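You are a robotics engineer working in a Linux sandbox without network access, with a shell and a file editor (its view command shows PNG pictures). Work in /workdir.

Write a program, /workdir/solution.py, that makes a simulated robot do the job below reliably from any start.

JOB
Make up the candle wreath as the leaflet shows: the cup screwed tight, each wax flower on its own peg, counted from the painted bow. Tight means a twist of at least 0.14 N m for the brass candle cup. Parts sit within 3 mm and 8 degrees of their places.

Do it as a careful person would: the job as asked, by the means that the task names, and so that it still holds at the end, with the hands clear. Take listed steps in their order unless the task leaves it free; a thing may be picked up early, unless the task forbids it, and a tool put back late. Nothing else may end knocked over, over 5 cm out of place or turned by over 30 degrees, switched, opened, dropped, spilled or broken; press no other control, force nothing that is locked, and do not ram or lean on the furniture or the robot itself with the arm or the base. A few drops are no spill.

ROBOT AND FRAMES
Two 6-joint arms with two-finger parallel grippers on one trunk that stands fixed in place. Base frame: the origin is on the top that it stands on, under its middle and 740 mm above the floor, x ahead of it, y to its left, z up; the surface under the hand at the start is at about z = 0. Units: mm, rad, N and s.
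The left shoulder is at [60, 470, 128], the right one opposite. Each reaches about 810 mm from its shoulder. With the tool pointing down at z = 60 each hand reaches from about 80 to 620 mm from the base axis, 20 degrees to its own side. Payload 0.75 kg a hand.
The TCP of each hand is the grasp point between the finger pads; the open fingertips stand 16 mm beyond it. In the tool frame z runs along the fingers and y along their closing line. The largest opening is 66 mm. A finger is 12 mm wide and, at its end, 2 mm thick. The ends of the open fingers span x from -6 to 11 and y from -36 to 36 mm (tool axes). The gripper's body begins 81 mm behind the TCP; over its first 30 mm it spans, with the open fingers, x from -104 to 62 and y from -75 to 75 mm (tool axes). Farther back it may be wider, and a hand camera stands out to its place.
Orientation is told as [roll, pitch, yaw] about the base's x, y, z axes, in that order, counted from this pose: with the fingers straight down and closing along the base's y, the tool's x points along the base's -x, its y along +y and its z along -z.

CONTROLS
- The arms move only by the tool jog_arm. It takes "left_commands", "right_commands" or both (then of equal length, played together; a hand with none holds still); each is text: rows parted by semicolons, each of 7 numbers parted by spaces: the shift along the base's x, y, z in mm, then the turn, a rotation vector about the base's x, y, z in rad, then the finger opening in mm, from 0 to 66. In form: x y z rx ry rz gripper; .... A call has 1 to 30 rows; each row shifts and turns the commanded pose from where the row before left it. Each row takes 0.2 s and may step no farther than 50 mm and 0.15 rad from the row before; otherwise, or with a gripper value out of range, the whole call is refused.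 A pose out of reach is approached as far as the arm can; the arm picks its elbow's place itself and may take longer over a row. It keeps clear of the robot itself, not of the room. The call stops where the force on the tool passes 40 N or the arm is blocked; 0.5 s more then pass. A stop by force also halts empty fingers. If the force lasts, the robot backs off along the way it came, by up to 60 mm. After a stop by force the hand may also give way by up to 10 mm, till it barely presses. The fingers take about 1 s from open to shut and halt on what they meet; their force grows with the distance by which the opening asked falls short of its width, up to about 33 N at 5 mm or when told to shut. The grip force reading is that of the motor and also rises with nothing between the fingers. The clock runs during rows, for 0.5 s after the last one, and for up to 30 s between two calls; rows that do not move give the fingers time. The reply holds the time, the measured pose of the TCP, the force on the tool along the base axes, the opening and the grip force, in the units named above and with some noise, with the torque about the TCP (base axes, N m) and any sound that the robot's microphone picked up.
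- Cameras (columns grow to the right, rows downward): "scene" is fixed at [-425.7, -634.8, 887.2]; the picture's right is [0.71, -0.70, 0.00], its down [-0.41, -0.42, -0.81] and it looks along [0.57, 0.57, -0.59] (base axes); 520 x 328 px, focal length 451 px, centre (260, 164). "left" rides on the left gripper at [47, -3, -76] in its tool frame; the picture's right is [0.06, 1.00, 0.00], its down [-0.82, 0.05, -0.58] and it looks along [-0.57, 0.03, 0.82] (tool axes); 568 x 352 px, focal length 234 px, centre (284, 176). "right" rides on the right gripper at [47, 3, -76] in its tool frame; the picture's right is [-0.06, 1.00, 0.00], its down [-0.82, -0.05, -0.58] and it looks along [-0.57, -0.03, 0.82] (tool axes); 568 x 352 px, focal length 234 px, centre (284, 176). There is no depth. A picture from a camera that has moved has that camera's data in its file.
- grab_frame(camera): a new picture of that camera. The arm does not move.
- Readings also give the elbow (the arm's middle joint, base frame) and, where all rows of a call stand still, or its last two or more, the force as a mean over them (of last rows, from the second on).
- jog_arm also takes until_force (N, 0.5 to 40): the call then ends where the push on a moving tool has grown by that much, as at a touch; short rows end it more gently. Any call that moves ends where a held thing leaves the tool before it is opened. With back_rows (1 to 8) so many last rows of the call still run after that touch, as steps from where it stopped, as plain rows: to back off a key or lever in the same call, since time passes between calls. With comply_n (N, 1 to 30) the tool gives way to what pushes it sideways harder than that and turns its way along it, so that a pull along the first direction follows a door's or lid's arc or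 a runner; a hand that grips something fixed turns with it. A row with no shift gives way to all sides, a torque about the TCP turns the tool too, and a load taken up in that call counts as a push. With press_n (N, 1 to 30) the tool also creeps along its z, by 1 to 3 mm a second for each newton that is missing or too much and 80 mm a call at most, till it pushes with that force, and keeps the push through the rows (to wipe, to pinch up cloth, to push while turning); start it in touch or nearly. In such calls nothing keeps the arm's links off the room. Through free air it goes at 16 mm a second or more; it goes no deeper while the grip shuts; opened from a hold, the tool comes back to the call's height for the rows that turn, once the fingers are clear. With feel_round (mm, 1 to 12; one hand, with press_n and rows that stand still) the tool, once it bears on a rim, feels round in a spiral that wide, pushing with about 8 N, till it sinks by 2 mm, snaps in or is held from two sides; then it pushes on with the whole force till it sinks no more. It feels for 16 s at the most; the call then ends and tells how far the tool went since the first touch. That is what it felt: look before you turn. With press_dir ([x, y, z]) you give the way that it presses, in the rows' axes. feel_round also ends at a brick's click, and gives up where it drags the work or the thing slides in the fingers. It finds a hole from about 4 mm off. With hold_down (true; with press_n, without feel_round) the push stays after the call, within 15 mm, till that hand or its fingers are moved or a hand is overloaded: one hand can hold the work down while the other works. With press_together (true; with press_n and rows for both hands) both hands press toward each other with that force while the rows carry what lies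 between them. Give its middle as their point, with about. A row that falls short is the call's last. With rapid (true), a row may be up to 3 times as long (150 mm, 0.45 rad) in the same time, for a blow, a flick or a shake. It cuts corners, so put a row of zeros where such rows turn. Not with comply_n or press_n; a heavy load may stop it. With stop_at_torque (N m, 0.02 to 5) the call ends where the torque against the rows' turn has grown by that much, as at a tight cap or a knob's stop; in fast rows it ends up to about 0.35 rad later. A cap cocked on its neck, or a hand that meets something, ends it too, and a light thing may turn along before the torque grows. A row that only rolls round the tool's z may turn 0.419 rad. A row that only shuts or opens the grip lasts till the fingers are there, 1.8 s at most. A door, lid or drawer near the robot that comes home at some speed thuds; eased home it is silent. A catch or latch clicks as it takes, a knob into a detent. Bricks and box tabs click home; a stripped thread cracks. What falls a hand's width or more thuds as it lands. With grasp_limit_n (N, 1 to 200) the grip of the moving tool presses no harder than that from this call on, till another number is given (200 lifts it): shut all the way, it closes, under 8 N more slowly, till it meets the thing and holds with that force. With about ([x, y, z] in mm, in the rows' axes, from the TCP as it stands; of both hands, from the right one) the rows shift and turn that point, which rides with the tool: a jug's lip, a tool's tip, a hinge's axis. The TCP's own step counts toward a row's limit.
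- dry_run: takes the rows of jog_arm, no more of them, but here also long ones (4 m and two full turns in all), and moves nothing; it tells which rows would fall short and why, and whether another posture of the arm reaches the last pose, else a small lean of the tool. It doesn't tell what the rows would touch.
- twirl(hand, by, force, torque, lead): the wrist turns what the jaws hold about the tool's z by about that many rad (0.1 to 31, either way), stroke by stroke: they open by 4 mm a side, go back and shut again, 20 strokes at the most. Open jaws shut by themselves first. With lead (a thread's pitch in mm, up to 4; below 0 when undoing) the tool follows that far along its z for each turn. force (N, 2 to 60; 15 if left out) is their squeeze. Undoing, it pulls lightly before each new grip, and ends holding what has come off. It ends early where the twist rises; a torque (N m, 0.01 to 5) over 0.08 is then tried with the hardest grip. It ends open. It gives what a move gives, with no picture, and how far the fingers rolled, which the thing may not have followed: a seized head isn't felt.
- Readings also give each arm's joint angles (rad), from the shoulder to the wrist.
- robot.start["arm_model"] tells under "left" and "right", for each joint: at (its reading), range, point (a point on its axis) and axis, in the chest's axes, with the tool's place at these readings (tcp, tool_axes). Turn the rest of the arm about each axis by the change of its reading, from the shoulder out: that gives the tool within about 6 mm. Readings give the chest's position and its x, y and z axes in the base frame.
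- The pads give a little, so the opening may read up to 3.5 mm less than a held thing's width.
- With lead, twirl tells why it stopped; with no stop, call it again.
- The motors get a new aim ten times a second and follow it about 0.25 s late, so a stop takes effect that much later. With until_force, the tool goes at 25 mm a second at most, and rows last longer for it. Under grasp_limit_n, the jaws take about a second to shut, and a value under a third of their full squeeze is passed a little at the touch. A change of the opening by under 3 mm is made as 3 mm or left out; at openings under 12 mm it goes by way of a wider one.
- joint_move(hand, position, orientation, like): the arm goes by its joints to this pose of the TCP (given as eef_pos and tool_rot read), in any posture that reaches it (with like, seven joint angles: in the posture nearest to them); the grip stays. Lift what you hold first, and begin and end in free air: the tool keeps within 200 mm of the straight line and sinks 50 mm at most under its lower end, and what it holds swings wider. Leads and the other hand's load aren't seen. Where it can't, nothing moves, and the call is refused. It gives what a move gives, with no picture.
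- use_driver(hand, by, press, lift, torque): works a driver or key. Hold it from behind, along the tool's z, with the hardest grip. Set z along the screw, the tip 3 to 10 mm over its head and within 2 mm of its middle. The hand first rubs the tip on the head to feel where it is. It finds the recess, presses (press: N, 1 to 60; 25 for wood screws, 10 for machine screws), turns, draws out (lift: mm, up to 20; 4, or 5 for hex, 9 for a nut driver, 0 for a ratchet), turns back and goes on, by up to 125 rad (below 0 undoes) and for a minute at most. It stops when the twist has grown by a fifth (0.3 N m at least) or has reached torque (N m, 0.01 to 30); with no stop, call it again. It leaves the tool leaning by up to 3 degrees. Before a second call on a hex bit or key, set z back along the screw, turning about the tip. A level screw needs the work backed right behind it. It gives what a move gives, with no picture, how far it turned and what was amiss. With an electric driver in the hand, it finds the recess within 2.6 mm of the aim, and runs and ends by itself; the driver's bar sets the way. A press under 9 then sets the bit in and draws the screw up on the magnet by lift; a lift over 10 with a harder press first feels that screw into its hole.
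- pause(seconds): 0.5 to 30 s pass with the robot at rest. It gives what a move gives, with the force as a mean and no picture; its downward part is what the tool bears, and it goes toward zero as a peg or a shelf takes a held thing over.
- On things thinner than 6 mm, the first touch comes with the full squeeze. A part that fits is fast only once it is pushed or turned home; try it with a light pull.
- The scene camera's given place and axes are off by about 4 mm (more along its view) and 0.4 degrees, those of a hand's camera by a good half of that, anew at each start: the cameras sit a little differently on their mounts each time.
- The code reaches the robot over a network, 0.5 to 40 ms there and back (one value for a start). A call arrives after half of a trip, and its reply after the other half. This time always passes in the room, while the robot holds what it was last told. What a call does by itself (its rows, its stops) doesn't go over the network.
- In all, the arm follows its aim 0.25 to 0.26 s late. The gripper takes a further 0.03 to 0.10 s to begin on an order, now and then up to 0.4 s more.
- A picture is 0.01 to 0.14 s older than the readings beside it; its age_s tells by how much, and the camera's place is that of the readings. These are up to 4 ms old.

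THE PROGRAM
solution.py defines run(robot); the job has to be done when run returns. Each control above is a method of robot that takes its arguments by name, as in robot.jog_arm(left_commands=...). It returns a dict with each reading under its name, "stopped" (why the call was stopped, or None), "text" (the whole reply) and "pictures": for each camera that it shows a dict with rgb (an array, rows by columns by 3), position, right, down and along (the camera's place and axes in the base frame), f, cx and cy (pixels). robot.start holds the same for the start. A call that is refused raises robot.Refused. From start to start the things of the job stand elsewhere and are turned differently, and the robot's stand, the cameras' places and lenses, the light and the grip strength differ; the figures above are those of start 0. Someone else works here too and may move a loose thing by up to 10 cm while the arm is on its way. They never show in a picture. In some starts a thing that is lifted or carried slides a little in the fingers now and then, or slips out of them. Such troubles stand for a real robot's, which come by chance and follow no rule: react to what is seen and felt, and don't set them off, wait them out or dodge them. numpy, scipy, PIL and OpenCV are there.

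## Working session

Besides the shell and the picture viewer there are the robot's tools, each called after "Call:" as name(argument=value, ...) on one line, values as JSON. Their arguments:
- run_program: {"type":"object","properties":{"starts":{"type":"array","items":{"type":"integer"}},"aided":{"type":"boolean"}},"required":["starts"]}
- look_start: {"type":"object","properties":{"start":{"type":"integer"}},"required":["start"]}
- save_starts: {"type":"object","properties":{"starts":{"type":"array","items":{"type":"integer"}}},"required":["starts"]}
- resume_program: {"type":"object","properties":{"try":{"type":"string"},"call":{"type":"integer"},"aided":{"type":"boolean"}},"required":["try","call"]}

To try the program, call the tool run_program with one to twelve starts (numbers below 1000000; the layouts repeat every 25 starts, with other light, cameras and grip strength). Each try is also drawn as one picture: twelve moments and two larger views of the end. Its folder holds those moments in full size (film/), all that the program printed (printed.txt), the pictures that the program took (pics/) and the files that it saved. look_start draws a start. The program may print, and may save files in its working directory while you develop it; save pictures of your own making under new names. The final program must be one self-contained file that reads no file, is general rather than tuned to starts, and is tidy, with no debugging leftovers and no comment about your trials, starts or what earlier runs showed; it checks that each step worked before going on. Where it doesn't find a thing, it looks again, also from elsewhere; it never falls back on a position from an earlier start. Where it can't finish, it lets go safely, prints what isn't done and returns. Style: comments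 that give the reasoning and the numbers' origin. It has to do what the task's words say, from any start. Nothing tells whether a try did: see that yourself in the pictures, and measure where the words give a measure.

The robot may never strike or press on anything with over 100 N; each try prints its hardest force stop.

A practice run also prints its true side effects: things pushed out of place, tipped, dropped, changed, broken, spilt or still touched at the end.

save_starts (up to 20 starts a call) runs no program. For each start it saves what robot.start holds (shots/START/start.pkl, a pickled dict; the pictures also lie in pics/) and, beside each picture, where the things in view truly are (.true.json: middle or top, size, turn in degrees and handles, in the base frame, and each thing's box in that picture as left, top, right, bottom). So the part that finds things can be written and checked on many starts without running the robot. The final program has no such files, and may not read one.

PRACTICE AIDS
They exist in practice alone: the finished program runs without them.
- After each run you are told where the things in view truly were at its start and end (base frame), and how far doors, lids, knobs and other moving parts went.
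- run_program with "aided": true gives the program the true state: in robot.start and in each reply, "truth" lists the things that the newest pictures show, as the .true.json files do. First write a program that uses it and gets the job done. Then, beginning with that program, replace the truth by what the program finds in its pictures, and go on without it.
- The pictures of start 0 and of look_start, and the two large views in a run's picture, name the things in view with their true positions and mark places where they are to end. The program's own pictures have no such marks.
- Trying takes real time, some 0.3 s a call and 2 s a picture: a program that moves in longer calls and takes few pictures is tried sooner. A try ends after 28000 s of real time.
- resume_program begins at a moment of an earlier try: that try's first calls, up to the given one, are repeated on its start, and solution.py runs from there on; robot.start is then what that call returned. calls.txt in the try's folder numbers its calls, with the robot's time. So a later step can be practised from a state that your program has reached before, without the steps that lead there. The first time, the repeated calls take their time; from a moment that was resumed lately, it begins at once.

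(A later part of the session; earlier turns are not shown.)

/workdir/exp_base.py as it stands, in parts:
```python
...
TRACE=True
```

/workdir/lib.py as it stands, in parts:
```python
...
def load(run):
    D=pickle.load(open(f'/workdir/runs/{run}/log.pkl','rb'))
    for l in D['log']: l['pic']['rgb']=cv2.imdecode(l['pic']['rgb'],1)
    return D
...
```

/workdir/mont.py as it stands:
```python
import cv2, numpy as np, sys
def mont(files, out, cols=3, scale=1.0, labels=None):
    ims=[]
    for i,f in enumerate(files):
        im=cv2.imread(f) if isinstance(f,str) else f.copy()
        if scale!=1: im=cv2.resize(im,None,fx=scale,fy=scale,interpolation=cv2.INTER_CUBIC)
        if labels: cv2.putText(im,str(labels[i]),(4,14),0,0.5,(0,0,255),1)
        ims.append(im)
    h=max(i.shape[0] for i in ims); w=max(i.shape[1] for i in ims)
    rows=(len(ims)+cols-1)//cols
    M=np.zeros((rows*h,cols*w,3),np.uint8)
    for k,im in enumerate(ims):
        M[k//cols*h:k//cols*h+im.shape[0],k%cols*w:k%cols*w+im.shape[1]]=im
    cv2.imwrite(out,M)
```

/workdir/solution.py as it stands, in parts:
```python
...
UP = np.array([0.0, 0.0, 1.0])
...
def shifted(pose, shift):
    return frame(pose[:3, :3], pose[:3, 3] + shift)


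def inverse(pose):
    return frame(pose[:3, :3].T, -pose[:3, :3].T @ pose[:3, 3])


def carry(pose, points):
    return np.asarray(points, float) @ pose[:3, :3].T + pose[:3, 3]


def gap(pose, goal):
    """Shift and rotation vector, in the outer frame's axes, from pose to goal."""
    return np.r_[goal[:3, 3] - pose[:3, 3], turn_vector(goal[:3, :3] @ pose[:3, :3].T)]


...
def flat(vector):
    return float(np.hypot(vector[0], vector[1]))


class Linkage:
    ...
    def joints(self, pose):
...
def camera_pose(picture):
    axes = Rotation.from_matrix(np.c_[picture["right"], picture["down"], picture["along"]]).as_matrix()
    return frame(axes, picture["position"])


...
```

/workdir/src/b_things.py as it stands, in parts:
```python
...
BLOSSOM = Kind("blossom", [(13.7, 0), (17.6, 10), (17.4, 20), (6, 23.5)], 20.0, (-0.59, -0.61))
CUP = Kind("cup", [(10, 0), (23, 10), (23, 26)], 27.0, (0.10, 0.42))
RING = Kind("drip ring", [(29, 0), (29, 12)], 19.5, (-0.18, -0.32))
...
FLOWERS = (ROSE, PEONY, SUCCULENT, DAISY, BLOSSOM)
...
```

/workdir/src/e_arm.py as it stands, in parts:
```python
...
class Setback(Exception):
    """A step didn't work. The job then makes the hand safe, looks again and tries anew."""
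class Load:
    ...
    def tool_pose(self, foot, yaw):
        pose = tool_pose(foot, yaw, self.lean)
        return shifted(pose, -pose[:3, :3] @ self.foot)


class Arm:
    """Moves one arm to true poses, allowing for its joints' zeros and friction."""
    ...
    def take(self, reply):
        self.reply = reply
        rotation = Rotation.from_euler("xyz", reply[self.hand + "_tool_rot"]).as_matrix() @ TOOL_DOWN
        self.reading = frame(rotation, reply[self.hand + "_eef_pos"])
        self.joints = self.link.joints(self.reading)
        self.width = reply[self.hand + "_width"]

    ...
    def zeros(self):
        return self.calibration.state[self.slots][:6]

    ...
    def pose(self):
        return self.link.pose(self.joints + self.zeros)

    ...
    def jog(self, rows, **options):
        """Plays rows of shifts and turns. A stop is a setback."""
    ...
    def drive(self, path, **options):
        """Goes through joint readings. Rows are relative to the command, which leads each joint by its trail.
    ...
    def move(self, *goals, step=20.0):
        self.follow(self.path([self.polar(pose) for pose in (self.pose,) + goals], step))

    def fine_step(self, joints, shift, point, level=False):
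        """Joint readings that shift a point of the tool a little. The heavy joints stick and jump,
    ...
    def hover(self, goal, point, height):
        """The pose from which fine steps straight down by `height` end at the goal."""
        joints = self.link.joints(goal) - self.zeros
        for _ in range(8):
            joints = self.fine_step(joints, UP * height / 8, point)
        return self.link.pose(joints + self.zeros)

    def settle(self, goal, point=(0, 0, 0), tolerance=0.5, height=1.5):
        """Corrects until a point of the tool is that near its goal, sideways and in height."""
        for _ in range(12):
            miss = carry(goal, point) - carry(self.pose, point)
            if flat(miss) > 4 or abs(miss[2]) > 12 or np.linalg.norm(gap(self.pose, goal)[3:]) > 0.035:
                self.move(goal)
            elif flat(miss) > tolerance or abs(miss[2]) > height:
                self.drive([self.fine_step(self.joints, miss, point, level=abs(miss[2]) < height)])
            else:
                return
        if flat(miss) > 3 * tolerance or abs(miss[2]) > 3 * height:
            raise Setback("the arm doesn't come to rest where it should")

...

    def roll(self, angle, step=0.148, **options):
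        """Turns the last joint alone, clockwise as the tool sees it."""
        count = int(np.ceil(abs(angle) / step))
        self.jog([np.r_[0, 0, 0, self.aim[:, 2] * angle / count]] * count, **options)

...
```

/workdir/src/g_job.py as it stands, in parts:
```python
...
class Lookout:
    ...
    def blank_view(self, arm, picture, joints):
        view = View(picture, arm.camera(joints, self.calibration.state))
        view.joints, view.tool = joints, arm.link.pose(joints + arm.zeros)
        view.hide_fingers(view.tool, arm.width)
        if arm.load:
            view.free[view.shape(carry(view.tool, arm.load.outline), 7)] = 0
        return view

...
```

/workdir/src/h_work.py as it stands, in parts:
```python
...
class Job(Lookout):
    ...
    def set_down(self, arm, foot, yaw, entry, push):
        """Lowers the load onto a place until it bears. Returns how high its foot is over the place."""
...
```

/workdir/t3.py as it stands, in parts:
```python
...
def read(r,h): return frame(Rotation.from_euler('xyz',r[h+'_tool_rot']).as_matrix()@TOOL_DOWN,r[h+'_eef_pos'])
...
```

```bash
cd /workdir && cat src/g_job.py src/h_work.py
```

```text
# ------------------------------------------------------------------ looking

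class Lookout:
    """Keeps the room's map and the arms' calibration up to date, and takes the hands about."""

    # Looks at the left half of the table as (x, y, z, yaw); together they cover the arm's reach.
    TABLE_LOOKS = ((180, 30, 260, 0.2), (130, 220, 320, -0.3), (300, 380, 320, 1.15), (300, 380, 260, 0.15))

    def __init__(self, robot):
        self.robot = robot
        self.calibration = Calibration()
        self.arms = [Arm(robot, hand, self.calibration) for hand in HANDS]
        self.room = Room()
        self.surveys = 0

    def note(self, *words):
        pass

    def blank_view(self, arm, picture, joints):
        view = View(picture, arm.camera(joints, self.calibration.state))
        view.joints, view.tool = joints, arm.link.pose(joints + arm.zeros)
        view.hide_fingers(view.tool, arm.width)
        if arm.load:
            view.free[view.shape(carry(view.tool, arm.load.outline), 7)] = 0
        return view

    def look(self, arm):
        picture = self.robot.grab_frame(camera=arm.hand)["pictures"][arm.hand]
        arm.joints = arm.link.joints(camera_pose(picture) @ inverse(arm.mount))
        return self.blank_view(arm, picture, arm.joints)

    def travel(self, arm, goal):
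        for other in self.arms:
            if other is not arm:
                self.park(other)
        if arm.parked:
            arm.anchor()
        arm.parked = False
        arm.follow(route(self.room, arm, goal))

    def park(self, arm):
        if not arm.parked:
            arm.follow(route(self.room, arm, tool_pose([300, 440 * arm.side, 260], 0)))
            arm.parked = True

    def glance(self):
        """Finds the leaflet and the board roughly with the scene camera, past the parked arms."""
        for arm in self.arms:
            self.park(arm)
        picture = self.robot.grab_frame(camera="scene")["pictures"]["scene"]
        view = View(picture, camera_pose(picture))
        if self.room.leaflet is None:
            self.room.leaflet, _ = find_leaflet(view, (500, 100, 0), (160, 320, 0.2))
        place, agreement, _ = find_board(view, self.room, (300, 100, 0), (300, 400, np.pi))
        self.room.board = level_pose(*place, BOARD_TOP)
        self.note("glance", place, agreement)

    def board_poses(self, arm, leans, distances):
        """Safe poses that have the board in the middle of the picture, each with the pegs that it shows."""
        board, posts = self.room.board, self.room.posts()
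        view = View(arm.picture, arm.mount)
        view.hide_fingers(np.eye(4), 66, margin=8)
        for yaw, lean, distance in itertools.product(np.linspace(-2.6, 2.6, 9), leans, distances):
            pose = tool_pose([0, 0, 0], arm.heading(board[:3, 3]) + yaw, lean)
            camera = pose @ arm.mount
            pose = shifted(pose, board[:3, 3] - camera[:3, 3] - camera[:3, 2] * distance)
            pose = arm.within_reach(shifted(pose, UP * max(0, CRUISE + 35 - pose[2, 3])), 575)
            view.pose, view.joints = pose @ arm.mount, arm.link.joints(pose) - arm.zeros
            numbers = np.flatnonzero(view.sample(view.free, carry(board, PEG_MIDDLES)[None])[0] > 0.9)
            # Before calibration the hand may be 30 mm from where it is read.
            if len(numbers) > 5 and arm.strain(pose) < 0.7 and self.room.clearance(arm.points(pose, OPEN_HAND), posts) > 30:
                yield pose, view, numbers

    def calibration_poses(self, arm):
        """The five poses from which the pegs tell most about this arm."""
        options = [(pose, self.calibration.information(arm, view, numbers))
                   for pose, view, numbers in self.board_poses(arm, (-0.6, -0.3, 0, 0.3), (210, 280, 360))]
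        known, chosen = np.linalg.inv(self.calibration.spread), []
        while options and len(chosen) < 5:
            pose, information = options.pop(np.argmax([np.linalg.slogdet(known + option[1])[1] for option in options]))
            known = known + information
            chosen.append(pose)
        return sorted(chosen, key=lambda pose: arm.polar(pose)[3])

    def learn(self, arm, view):
        """Improves the calibration from the pegs in this view. True if they fitted."""
        # 48 mm allow for the uncalibrated hand; less than half a peg's pitch of yaw keeps the count right.
        place, agreement, share = find_board(view, self.room, self.calibration.state[24:], (48, 48, 0.1))
        learnt = self.calibration.learn(arm, view, *find_pegs(view, level_pose(*place, BOARD_TOP), 18))
        self.note("learn", (place - self.calibration.state[24:]) * [1, 1, 57], agreement, share, learnt)
        self.room.board = level_pose(*self.calibration.state[24:], BOARD_TOP)
        return learnt

    def calibrate(self, arm):
        """All five looks have to agree; if they don't, the board has moved, and they are made anew."""
        before = self.calibration.state.copy(), self.calibration.spread.copy()
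        for attempt in range(4):
            if attempt or self.room.board is None:
                self.calibration.state, self.calibration.spread = before[0].copy(), before[1].copy()
                self.glance()
                self.calibration.forget_board(place_of(self.room.board))
            misfits = 0
            for pose in self.calibration_poses(arm):
                self.travel(arm, pose)
                view = self.look(arm)
                misfits += not self.learn(arm, view)
            if misfits <= attempt // 2:
                return
        raise Setback("the board's pegs don't show well enough")

    def notice(self, view):
        """Brings the map of the loose parts up to date from a view. Closer views count for more."""
        room, free = self.room, view.free.copy()
        hidden = [view.shape(seat.kind.outline + room.foot(seat), 3) for seat in room.fitted]
        hidden += [leaflet_shape(view, room), view.shape(carry(room.board, circle(BOARD_RADIUS - 2)))]
        view.free[np.any(hidden, axis=0)] = 0
        seen = []
        for kind in KINDS:
            for foot in find_parts(view, kind):
                if room.clearance(foot[None] - UP * 60, np.array(room.PEDESTALS)) < 0 or not -430 < foot[1] < 750:
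                    continue
                part = next((part for part in room.loose if part.kind is kind and flat(part.foot - foot) < 35), None)
                if part is None:
                    room.loose.append(part := Part(kind, foot, 0.0))
                if view.scale(foot) > 0.7 * part.credit or flat(part.foot - foot) > 12:
                    part.foot = foot
                part.credit = min(1.2, part.credit + view.scale(foot))
                seen.append(part)
        for part in room.loose:
            if part not in seen and plain_sight(view, part.foot) and view.sample(view.free, (part.kind.outline + part.foot)[None]).mean() > 0.9:
                part.credit -= view.scale(part.foot)
        room.loose = [part for part in room.loose if part.credit > 0]
        view.free = free

    def survey(self, arm, learning=False):
        """Looks over this arm's half of the table, each time from somewhere else."""
        swing = (0.0, 0.6, -0.6)[self.surveys // 2 % 3]
        self.surveys += 1
        arm.opening = 66.0
        for x, y, z, yaw in self.TABLE_LOOKS:
            pose = tool_pose([x, y * arm.side, z], (yaw + swing) * arm.side, -0.3)
            if self.room.clearance(arm.points(pose, OPEN_HAND), self.room.posts()) > 15 and arm.strain(pose) < 1.3:
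                self.travel(arm, pose)
                view = self.look(arm)
                if learning:
                    self.learn(arm, view)
                self.notice(view)

    def review(self):
        """Finds the board anew, wherever it has got to, and returns a view of all of it."""
        for _ in range(5):
            middle = self.room.board[:3, 3]
            arm = min(self.arms, key=lambda arm: flat(middle - arm.link.shoulder) + 100 * arm.parked)
            options = [(len(numbers) - view.slant(middle) - 0.2 * abs(arm.polar(pose)[3] - arm.polar(arm.pose)[3]), pose)
                       for pose, view, numbers in self.board_poses(arm, (-0.45, -0.3, 0), (290,))]
            if options:
                arm.opening = 66.0
                self.travel(arm, max(options, key=lambda option: option[0])[1])
                view = self.look(arm)
                place, agreement, share = find_board(view, self.room, place_of(self.room.board), (120, 120, np.pi))
                self.note("review", place * [1, 1, 57], agreement, share)
                if agreement > 0.5:
                    self.room.board = level_pose(*place, BOARD_TOP)
                    if share > 0.85:
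                        self.notice(view)
                        return view
                    continue
            self.glance()
        raise Setback("the board isn't to be found")


# ------------------------------------------------------------------ the job

class Job(Lookout):
    def __init__(self, robot):
        super().__init__(robot)
        self.tight = False

    def pick(self, arm, part, lean):
        room, kind = self.room, part.kind
        arm.opening = kind.opening
        # The first look is from a height that is safe whatever has been moved, the second from close by.
        for rise in (CRUISE + 16 - kind.grip, max(LOOK_RISE, kind.height + 30 - kind.grip)):
            foot = part.foot
            cost, yaw = stance(room, arm, foot, kind, lean, part)
            if cost > HOPELESS:
                raise Setback(f"there is no room round the {kind.name}")
            self.travel(arm, arm.lookout(tool_pose(foot + UP * kind.grip, yaw, lean), foot + UP * kind.face, rise, 65))
            above = self.look(arm)
            self.notice(above)
            self.note("above", cost, part.foot - foot, part.credit)
            if part not in room.loose or flat(part.foot - foot) > 20:
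                raise Setback(f"the {kind.name} isn't where it was")
        foot, agreement = measure_part(above, kind, part.foot)
        if agreement < 0.5:
            raise Setback(f"the {kind.name} doesn't show clearly")
        grasp = tool_pose(foot + UP * kind.grip, yaw, lean)
        hover = shifted(grasp, UP * (kind.height + 22 - kind.grip))
        arm.move(shifted(grasp, UP * rise), hover)
        arm.settle(hover, tolerance=1.0, height=4)
        arm.move(grasp)
        arm.settle(grasp, tolerance=1.0)

        # Two sights from different sides give the part's height as well, as this arm reckons it.
        beside = self.look(arm)
        other, agreement = measure_part(beside, kind, foot)
        slopes = [ray / ray[2] for ray in (foot + UP * kind.face - view.pose[:3, 3] for view in (above, beside))]
        apart = slopes[1] - slopes[0]
        self.note("beside", other - foot, agreement, "dz", (foot - other) @ apart / (apart @ apart))
        foot = foot + slopes[0] * np.clip((foot - other) @ apart / (apart @ apart), -4, 4)
        arm.settle(tool_pose(foot + UP * kind.grip, yaw, lean), tolerance=1.0)

        arm.grip(0)
        if not arm.holds(kind):
            raise Setback(f"the fingers didn't close on the {kind.name}")
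        held = self.look(arm)
        foot, agreement = measure_part(held, kind, foot)
        arm.load = Load(kind, lean, yaw_and_lean(held.tool)[1], carry(inverse(held.tool), foot + UP * kind.face), held)
        self.note("held", arm.load.foot, agreement, arm.width)
        room.loose.remove(part)

    def bring(self, arm, foot, thing, rise, row):
        """Takes the load over a place so that the camera sees that past it. Returns the view and the yaw."""
        load = arm.load
        cost, yaw = stance(self.room, arm, foot, load.kind, load.planned, thing)
        if cost > HOPELESS:
            raise Setback(f"there is no room to set the {load.kind.name} down")
        target = foot if thing not in (RING_SEAT, CANDLE_SEAT) else self.room.board[:3, 3] + UP * CUP.height
        self.travel(arm, arm.lookout(load.tool_pose(foot, yaw), target, rise, row))
        if not arm.holds(load.kind):
            raise Setback(f"the {load.kind.name} is lost")
        return self.look(arm), yaw

    def set_down(self, arm, foot, yaw, entry, push):
        """Lowers the load onto a place until it bears. Returns how high its foot is over the place."""
        goal, point = arm.load.tool_pose(foot, yaw), arm.load.foot
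        hover = arm.hover(goal, point, entry + 5)
        arm.move(shifted(goal, UP * (arm.pose[2, 3] - goal[2, 3])), hover)
        arm.settle(hover, point, tolerance=0.4, height=2.5)
        self.note("hover", carry(arm.pose, point) - foot)
        height = arm.lower(goal, point, entry, push)
        self.note("down", height, carry(arm.pose, point) - foot)
        return height

    def let_go(self, arm):
        kind, arm.load = arm.load.kind, None
        arm.grip(kind.release)

    def put_aside(self, arm, taker):
        """Stands the load on a bare place, where `taker` (arm, lean) can take it up."""
        kind = arm.load.kind
        part = Part(kind, free_spot(self.room, kind, [(arm, arm.load.planned), taker]))
        view, yaw = self.bring(arm, part.foot, part, CRUISE, 40)
        self.notice(view)
        if self.room.clearance(part.foot[None], self.room.posts()) < kind.radius + 20:
            raise Setback("the bare place has been taken")
        self.set_down(arm, part.foot, yaw, 2, 8)
        self.let_go(arm)
        self.room.loose.append(part)

    def place(self, arm, seat):
        room, kind = self.room, seat.kind
        foot = room.foot(seat)
        for rise in (max(CRUISE - foot[2], LOOK_RISE + 15), LOOK_RISE):
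            view, yaw = self.bring(arm, foot, seat, rise, 30)
            place, agreement, share = find_board(view, room, place_of(room.board), (16, 16, 0))
            self.note("board", place - place_of(room.board), agreement, share)
            board = level_pose(*place, BOARD_TOP)
            before, foot = foot, find_seat(view, board, seat) if agreement > 0.4 else None
            if foot is None:
                raise Setback("the board isn't where it was")
            self.note("seat", foot - before)
            room.board = shifted(room.board, foot - room.foot(seat))
        height = self.set_down(arm, foot, yaw, seat.entry, 9 if kind in FLOWERS else 6)
        if height > max(seat.entry / 2, 4):
            raise Setback(f"the {kind.name} didn't go down onto its seat")
        if seat is CUP_SEAT:
            return self.screw(arm)
        self.let_go(arm)
        room.fitted.append(seat)
        pose = tool_pose(foot + UP * kind.grip, yaw, yaw_and_lean(arm.pose)[1])
        self.travel(arm, arm.within_reach(arm.lookout(pose, foot + UP * kind.face, max(CRUISE - foot[2], kind.height + 14) + 16 - kind.grip, 65)))
        seen, agreement = measure_part(self.look(arm), kind, foot)
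        self.note("placed", seen - foot, agreement)

    def fit(self, seat):
        """Takes a part of the seat's kind there, or else to where it can be taken there from."""
        room, kind = self.room, seat.kind
        wanted = sum(other.kind is kind and other not in room.fitted for other in SEATS)
        parts = sorted((part for part in room.loose if part.kind is kind), key=lambda part: -part.credit)[:wanted]
        if not parts:
            for arm in self.arms:
                self.survey(arm)
            raise Setback(f"no {kind.name} was in sight")
        users = list(itertools.product(self.arms, LEANS))
        placing = {user: stance(room, user[0], room.foot(seat), kind, user[1], seat)[0] for user in users}
        taker = min(users, key=placing.get)
        relay = placing[taker] + 3  # a second grasp is worth avoiding, but not at any price
        cost, part, (arm, lean) = min(
            ((stance(room, user[0], part.foot, kind, user[1], part)[0] + min(placing[user], relay), part, user)
             for part in parts for user in users), key=lambda plan: plan[0])
        self.note("PLAN", seat.name, arm.hand, lean, cost, "direct" if placing[arm, lean] <= relay else "relay")
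        if cost > HOPELESS:
            raise Setback(f"no hand can take the {kind.name} to its seat")
        self.pick(arm, part, lean)
        if placing[arm, lean] <= relay:
            self.place(arm, seat)
        else:
            self.put_aside(arm, taker)
```

```bash
cd /workdir && cat exp_base.py exp_full.py exp.py lib.py mk.sh; ls runs
```

```text
import pickle, traceback, sys
np.set_printoptions(precision=2,suppress=True,linewidth=190,threshold=100000)
class Spy:
    def __init__(s,robot): s.r=robot; s.start=robot.start; s.Refused=robot.Refused; s.truth=robot.start.get('truth'); s.n=0; s.t=0; s.known={}; s.pic=None
    def __getattr__(s,name):
        def call(**kw):
            r=getattr(s.r,name)(**kw); s.n+=1; s.t=r.get('t',s.t)
            if name=='grab_frame': s.truth=r.get('truth'); s.pic=r['pictures'][kw['camera']]
            else:
                odd=[l for l in r['text'].split('\n') if not l.startswith(('t:','left_','right_','chest','left joints','right joints','every row'))]
                if odd or r['stopped']: LOG.write(f"   # {s.n} {name} {r.get('t')} {r['stopped']} {odd}\n")
            return r
        return call
def true_leaflet(T):
    t=[t for t in T if 'leaflet' in t['name']]
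    if not t: return None
    t=t[0]; P=level_pose(*t['centre'][:2],np.radians(t['yaw']+90)); return shifted(P,-96*P[:3,0])
def true_board(T):
    t=[t for t in T if 'board' in t['name']]
    return np.r_[t[0]['centre'][:2],np.radians(t[0]['yaw']-90)] if t else None
def true_kind(t):
    for k in KINDS[::-1]:
        if t['name'].endswith(k.name): return k
def fmt(w):
    return f'{w:.2f}' if isinstance(w,(float,np.floating)) else str(w)
class Exp(Job):
    def __init__(s,robot):
        Job.__init__(s,Spy(robot)); s.log=[]; s.tag=''
    def note(s,*w):
        LOG.write(f'{s.robot.n:4d} {s.robot.t:6.1f} v{len(s.log)-1} '+' '.join(map(fmt,w))+'\n'); LOG.flush()
        if s.log: s.log[-1]['tag']+=' '+str(w[0])
        if w[0] in ('hover','down','held') and AIDED and any(a.load for a in s.arms):
            a=[a for a in s.arms if a.load][0]; s.look(a); s.log[-1]['tag']='x'+w[0]; s.judge(a)
    def judge(s,a):
        k=a.load.kind; p=carry(a.pose,a.load.foot); t=s.true(k.name,p); b=true_board(s.robot.truth)
        if t is None or b is None: return
        c=np.array(t['centre']); d=min([c-carry(level_pose(*b,20),q.place) for q in SEATS if q.kind is k],key=flat)
        LOG.write(f"          truth: off seat {d[:2]} foot z {t['foot_top_z'][0]} (est {p[2]:.1f}) tilt {t['tilt']} board {b*[1,1,57.3]} F {a.reply[a.hand+'_force']}\n")
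    def record(s,hand,**kw):
        p=dict(s.robot.pic); p['rgb']=cv2.imencode('.png',np.asarray(p['rgb']))[1]
        s.log.append(dict(tag=s.tag,hand=hand,pic=p,truth=s.robot.truth,state=s.calibration.state.copy(),t=s.robot.t,n=s.robot.n,board=s.room.board,leaflet=s.room.leaflet,
            fitted=[SEATS.index(q) for q in s.room.fitted],loose=[(q.kind.name,q.foot,q.credit) for q in s.room.loose],**kw))
    def look(s,arm):
        v=Job.look(s,arm); L=arm.load
        s.record(arm.hand,joints=arm.joints.copy(),width=arm.width,pose=v.pose.copy(),tool=arm.pose,reading=arm.reading.copy(),angles=arm.reply[arm.hand+'_joint angles'],load=L and dict(kind=L.kind.name,foot=L.foot,lean=L.lean,outline=L.outline)); return v
    def glance(s):
        try: Job.glance(s)
        finally: s.record('scene')
    def true(s,n,near=None):
        T=[t for t in s.robot.truth or [] if t['name'].endswith(n)]
        if near is not None: T.sort(key=lambda t:flat(np.array(t['centre'][:2])-near[:2]))
        return T[0] if T else None
    def show(s,a,*msg):
        s.note(*msg,'p',a.pose[:3,3],'q6',a.joints[5],'F',a.reply[a.hand+'_force'],'M',a.reply[a.hand+'_wrist_torque'],'w',a.width,a.reply[a.hand+'_grasp_force'])
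    def tell(s,*names,near=None):
        T=[(n,s.true(n,near)) for n in names]
        LOG.write('          truth '+' '.join(f"{n} {t['centre']} yaw {t['yaw']} tilt {t['tilt']} z {t['foot_top_z'][0]}" for n,t in T if t)+'\n')
def run(robot):
    global LOG,AIDED
    LOG=open('log.txt','w'); AIDED='truth' in robot.start
    x=Exp(robot)
    try: experiment(x)
    except Exception: traceback.print_exc(file=sys.stdout)
    LOG.close()
    pickle.dump(dict(start=robot.start,log=x.log,extra=getattr(x,'extra',None),state=x.calibration.state,spread=x.calibration.spread),open('log.pkl','wb'))
_drive=Arm.drive
def traced(a,path,**o):
    q0=a.joints.copy(); pt=a.load.foot if a.load else np.zeros(3); p0=carry(a.pose,pt); t0=a.trail.copy()
    r=_drive(a,path,**o)
    if TRACE:
        want=carry(a.link.pose(path[-1]+a.zeros),pt)
        LOG.write(f"      d{len(path):2d} asked {np.round((path[-1]-q0)*1e3).astype(int)} short {np.round((path[-1]-a.joints)*1e3).astype(int)} trail0 {np.round(t0*1e3).astype(int)} xyz asked {np.round(want-p0,1)} got {np.round(carry(a.pose,pt)-p0,1)} F {np.round(a.reply[a.hand+'_force']).astype(int)}\n")
    return r
Arm.drive=traced
TRACE=True
def screw(x,a):
    a.load=None; x.room.fitted.append(CUP_SEAT); foot=x.room.foot(CUP_SEAT)
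    def rep(*m): x.show(a,*m); x.look(a); x.tell('cup','board')
    seated=False
    for stroke in range(7):
        for k in range(4):
            try: a.roll(1.3,press_n=3,press_dir=[0,0,-1],stop_at_torque=.08)
            except Setback: seated=True
            rep('stroke',stroke,k)
            if seated: break
        if seated: break
        a.grip(66); a.roll(-STROKE-a.joints[5]); v=x.look(a); foot,ag=measure_part(v,CUP,foot-UP*.8); x.note('regrip',foot,ag)
        a.settle(frame(a.pose[:3,:3],foot+UP*CUP.grip)); a.grip(0); rep('shut')
    if a.joints[5]>2:
        a.grip(66); a.roll(-2); a.grip(0)
    for k in range(30):
        a.jog([np.r_[0,0,0,a.aim[:,2]*.015]]+[np.zeros(6)]*3,press_n=14,press_dir=[0,0,-1],hold_down=True); rep('tighten',k)
    a.grip(66); rep('open')
Exp.screw=screw
def experiment(x):
    for a in x.arms: x.calibrate(a); x.survey(a,True)
    x.note('map',[(p.kind.name,p.foot[:2].round(),round(p.credit,1)) for p in x.room.loose])
    for seat in SEATS:
        for k in range(3):
            try: x.fit(seat)
            except Setback as e:
                x.note('SETBACK',e); print(seat.name,e)
                for a in x.arms:
                    if a.load: x.put_aside(a,(a,0))
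                x.review()
            if seat in x.room.fitted: break
        if seat is CUP_SEAT: x.review()
    x.review()
    for a in x.arms: x.park(a)
def experiment(x):
    global TRACE; TRACE=False
    x.extra=E=[]
    for a in x.arms: x.park(a)
    a=x.arms[1]; pt=np.array([0,0,20.])
    for r,yaw in ((565,2.0),(480,-1.0),(350,0.5)):
        h=1.0; p=a.link.shoulder*[1,1,0]+about(2,h)[:,0]*r+UP*170
        G=tool_pose(p,h+yaw); x.travel(a,shifted(G,UP*25)); a.move(G)
        def rec(name,k): E.append((r,name,k,about(2,-h)@(carry(a.pose,pt)-carry(G,pt)),a.joints.copy(),a.reply['right_force'],a.reply['t']))
        def dz(total,n,rest=1,**o): a.jog([np.r_[0,0,total/n,0,0,0]]*n+[np.zeros(6)]*rest,**o)
        for f,n in ((1,6),(2,6),(4,6),(2,12)):
            for k in range(4):
                a.move(shifted(G,UP*30),G); rec(f'{f} {n} 0',k)
                a.jog([np.zeros(6)]*n,press_n=f,press_dir=[0,0,-1]); rec(f'{f} {n} 1',k)
                a.jog([np.zeros(6)]*n,press_n=f,press_dir=[0,0,-1]); rec(f'{f} {n} 2',k)
    print(a.reply['text'])
import glob,pickle,time,sys
exec(''.join(open(f).read() for f in sorted(glob.glob('/workdir/src/*.py'))))
from mont import mont
np.set_printoptions(precision=2,suppress=True,linewidth=190)
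def true_leaflet(T):
    t=[t for t in T if 'leaflet' in t['name']]
    if not t: return None
    t=t[0]; P=level_pose(*t['centre'][:2],np.radians(t['yaw']+90)); return shifted(P,-96*P[:3,0])
def true_board(T):
    t=[t for t in T if 'board' in t['name']]
    return np.r_[t[0]['centre'][:2],np.radians(t[0]['yaw']-90)] if t else None
def load(run):
    D=pickle.load(open(f'/workdir/runs/{run}/log.pkl','rb'))
    for l in D['log']: l['pic']['rgb']=cv2.imdecode(l['pic']['rgb'],1)
    return D
def true_kind(t):
    for k in KINDS[::-1]:
        if t['name'].endswith(k.name): return k
class Fake:
    def __init__(s,start): s.start=start
def job_of(D):
    j=Job(Fake(D['start'])); j.calibration.state=D['state']; j.calibration.spread=D['spread']; return j
def view_of(j,l,final=True):
    if l['hand']=='scene': return View(l['pic'],camera_pose(l['pic']))
    a=j.arms[HANDS.index(l['hand'])]; a.width=l['width']; a.joints=l['joints']
    v=j.blank_view(a,l['pic'],l['joints'])
    if not final: v.pose=l['pose']
    return v
import io,contextlib,os
def recal(D):
    """job with calibration against the true board"""
    j=job_of(D); old=D['state'].copy(); O=[]
    for l in D['log']:
        if l['tag'] in('calibrate','survey'):
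            v=view_of(j,l); O.append((l,v,*find_pegs(v,level_pose(*old[24:],20),8)))
    c=j.calibration; c.__init__(); tb=true_board(D['log'][0]['truth']); c.state=old.copy(); c.state[24:]=tb; c.spread[24:,24:]=np.diag([.3,.3,.005])**2
    with contextlib.redirect_stdout(io.StringIO()):
        for l,v,n,px in O: c.learn(j.arms[HANDS.index(l['hand'])],v,n,px)
    j.room.board=level_pose(*tb,20)
    for l in D['log']:
        if true_leaflet(l['truth']) is not None: j.room.leaflet=true_leaflet(l['truth'])
    return j
def runs(pat): return [os.path.basename(r) for r in sorted(glob.glob('/workdir/runs/'+pat))]
def bgr(l): return cv2.cvtColor(l['pic']['rgb'],cv2.COLOR_RGB2BGR)
def pics(run,idx,out='v/a.png',cols=3,crop=None,scale=1):
    D=load(run); L=D['log']
    I=[bgr(L[i]) if crop is None else bgr(L[i])[crop[0]:crop[1],crop[2]:crop[3]] for i in idx]
    mont(I,out,cols,scale,labels=[f"{i} {L[i]['tag']}" for i in idx])
cat src/*.py exp_base.py exp.py > solution.py
003_start0
004_start0
005_start1
005_start18
005_start7
006_start7
007_start7
008_start3
008_start7
009_start7
010_start7
011_start0
011_start2
012_start101
012_start103
012_start104
012_start105
012_start106
012_start107
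012_start108
012_start109
012_start110
012_start111
012_start112
012_start113
013_start1
014_start1
015_start1
016_start1
017_start1
018_start1
018_start114
019_start114
```

```bash
cd /workdir && python3 - <<'EOF'
import re
p='src/g_job.py'; s=open(p).read()
s=s.replace('''        picture = self.robot.grab_frame(camera=arm.hand)["pictures"][arm.hand]
        arm.joints = arm.link.joints(camera_pose(picture) @ inverse(arm.mount))
        return self.blank_view(arm, picture, arm.joints)
''','''        arm.take(self.robot.pause(seconds=0.5))  # the joints creep for a moment after a move
        picture = self.robot.grab_frame(camera=arm.hand)["pictures"][arm.hand]
        return self.blank_view(arm, picture, arm.joints)
''')
open(p,'w').write(s)
p='src/e_arm.py'; s=open(p).read()
a=s.index('    def settle('); b=s.index('    def roll(')
s=s[:a]+'''    def miss(self, goal, point):
        return carry(goal, point) - carry(self.pose, point)

    def centre(self, goal, point, tolerance):
        """Corrects sideways until a point of the tool is that near its goal."""
        for _ in range(8):
            if flat(self.miss(goal, point)) < tolerance:
                break
            self.drive([self.fine_step(self.joints, self.miss(goal, point), point, level=True)])

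    def settle(self, goal, point=(0, 0, 0), tolerance=0.5, height=4.0):
        """Comes to rest with a point of the tool that near its goal, sideways and in height."""
        for attempt in range(8):
            miss = self.miss(goal, point)
            if flat(miss) > 6 or abs(miss[2]) > 14 or np.linalg.norm(gap(self.pose, goal)[3:]) > 0.03 + 0.01 * attempt:
                self.move(goal)
            elif abs(miss[2]) > height:
                self.drive([self.fine_step(self.joints, miss, point)])
            else:
                break
        self.centre(goal, point, tolerance)
        if flat(self.miss(goal, point)) > 2 + tolerance or abs(self.miss(goal, point)[2]) > 3 + height:
            raise Setback("the arm doesn't come to rest where it should")

    def press(self, force, rows, **options):
        """Creeps down until it pushes with that force. Returns how far it went."""
        before = self.pose[2, 3]
        self.jog([np.zeros(6)] * rows, press_n=force, press_dir=[0, 0, -1], **options)
        return before - self.pose[2, 3]

    def lower(self, goal, point, entry, force):
        """Lowers a point of the tool until it bears. Returns its height over the goal."""
        for _ in range(12):
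            if -self.miss(goal, point)[2] < entry + 5:  # once in touch, a correction would drag the work
                break
            self.press(1.5, 4)
            if -self.miss(goal, point)[2] > entry + 1:
                self.centre(goal, point, 0.4)
        for _ in range(6):
            if self.press(force, 8) < 0.7:
                break
        return -self.miss(goal, point)[2]

'''+s[b:]
open(p,'w').write(s)
p='src/h_work.py'; s=open(p).read()
s=s.replace("hover = arm.hover(goal, point, entry + 5)","hover = shifted(goal, UP * (entry + 14))")
s=s.replace("arm.settle(hover, point, tolerance=0.4, height=2.5)","arm.settle(hover, point, tolerance=0.4, height=5)")
s=s.replace("9 if kind in FLOWERS else 6)","3 if kind in FLOWERS else 2)")
s=s.replace("self.set_down(arm, part.foot, yaw, 2, 8)","self.set_down(arm, part.foot, yaw, 2, 2)")
s=s.replace("arm.settle(grasp, tolerance=1.0)","arm.settle(grasp, tolerance=1.0, height=2.5)")
s=s.replace("arm.settle(tool_pose(foot + UP * kind.grip, yaw, lean), tolerance=1.0)","arm.settle(tool_pose(foot + UP * kind.grip, yaw, lean), tolerance=1.0, height=2.5)")
open(p,'w').write(s)
p='src/b_things.py'; s=open(p).read()
s=s.replace('(23, 26)], 27.0','(23, 26)], 23.0')
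open(p,'w').write(s)
p='exp_base.py'; s=open(p).read()
s=s.replace("TRACE=True",'''TRACE=True
_press=Arm.press
def tpress(a,force,rows,**o):
    q0=a.joints.copy(); pt=a.load.foot if a.load else np.zeros(3); p0=carry(a.pose,pt)
    r=_press(a,force,rows,**o)
    if TRACE: LOG.write(f"      press {force} {rows} dq {np.round((a.joints-q0)*1e3).astype(int)} got {np.round(carry(a.pose,pt)-p0,1)} z {carry(a.pose,pt)[2]:.1f} F {np.round(a.reply[a.hand+'_force']).astype(int)}\\n")
    return r
Arm.press=tpress''')
open(p,'w').write(s)
EOF
cp exp_full.py exp.py && sh mk.sh && python3 -c "import ast;ast.parse(open('solution.py').read())"
```

```text
(no output)
```

Call:
run_program(starts=[1], aided=true)

```text
start 1: the program ran to its end; ended at 1225 s after 1159 calls; force stops 0; side effects: none; picture: runs/020_start1/film.png
truly, at the start (base frame, mm): wreath board middle [272.0, 52.0, 15.0], turned -98.0 degrees; wreath rose middle [320.0, 316.0, 20.0], turned 145.0 degrees; wreath succulent middle [34.0, -188.0, 15.0], turned -150.0 degrees; wreath peony middle [345.0, -358.0, 16.0], turned 94.0 degrees; wreath daisy middle [356.0, 226.0, 10.0], turned 39.0 degrees; wreath succulent middle [277.0, 414.0, 15.0], turned -156.0 degrees; wreath rose middle [260.0, -200.0, 20.0], turned 79.0 degrees; wreath blossom middle [72.0, 148.0, 12.0], turned -50.0 degrees; wreath succulent middle [114.0, 83.0, 15.0], turned 107.0 degrees; wreath peony middle [236.0, 253.0, 16.0], turned 69.0 degrees; pillar candle middle [167.0, -126.0, 39.0], turned -8.0 degrees; china drip ring middle [422.0, 435.0, 6.0], turned 177.0 degrees; brass candle cup middle [343.0, -131.0, 13.0], turned 13.0 degrees; candle wreath leaflet middle [529.0, 135.0, 133.0], turned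 -97.0 degrees; tall upright middle [365.0, -537.0, 107.0], turned -90.0 degrees; short upright middle [315.0, -537.0, 65.0], turned -90.0 degrees
truly, at the end (base frame, mm): wreath board middle [267.0, 59.0, 15.0], turned -111.0 degrees; wreath rose middle [194.0, 36.0, 40.0], turned 104.0 degrees; wreath succulent middle [272.0, 135.0, 35.0], turned -135.0 degrees; wreath peony middle [264.0, -18.0, 36.0], turned 79.0 degrees; wreath daisy middle [310.0, -6.0, 30.0], turned -82.0 degrees; wreath succulent middle [339.0, 32.0, 35.0], turned 97.0 degrees; wreath rose middle [341.0, 79.0, 40.0], turned 124.0 degrees; wreath blossom middle [316.0, 118.0, 32.0], turned -18.0 degrees; wreath succulent middle [220.0, -2.0, 35.0], turned 116.0 degrees; wreath peony middle [227.0, 125.0, 36.0], turned 101.0 degrees; pillar candle middle [167.0, -126.0, 39.0], turned -8.0 degrees; china drip ring middle [422.0, 435.0, 6.0], turned 177.0 degrees; brass candle cup middle [267.0, 59.0, 33.0], turned -40.0 degrees; tall upright middle [365.0, -537.0, 107.0], turned -90.0 degrees; short upright middle [315.0, -537.0, 65.0], turned -90.0 degrees; tall upright middle [365.0, -593.0, 107.0], turned -90.0 degrees
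daisy on peg 4 the arm doesn't come to rest where it should
blossom on peg 7 the blossom didn't go down onto its seat
Traceback (most recent call last):
  File "solution.py", line 1229, in run
    try: experiment(x)
         ~~~~~~~~~~^^^
  File "solution.py", line 1274, in experiment
    try: x.fit(seat)
         ~~~~~^^^^^^
  File "solution.py", line 1162, in fit
    self.pick(arm, part, lean)
    ~~~~~~~~~^^^^^^^^^^^^^^^^^
  File "solution.py", line 1042, in pick
    cost, yaw = stance(room, arm, foot, kind, lean, part)
                ~~~~~~^^^^^^^^^^^^^^^^^^^^^^^^^^^^^^^^^^^
  File "solution.py", line 844, in stance
    room_left = room.clearance(arm.points(pose, shape), posts)
  File "solution.py", line 224, in clearance
    least = np.maximum(aside, points[:, 2:] - posts[:, 3]).min()
ValueError: zero-size array to reduction operation minimum which has no identity
```

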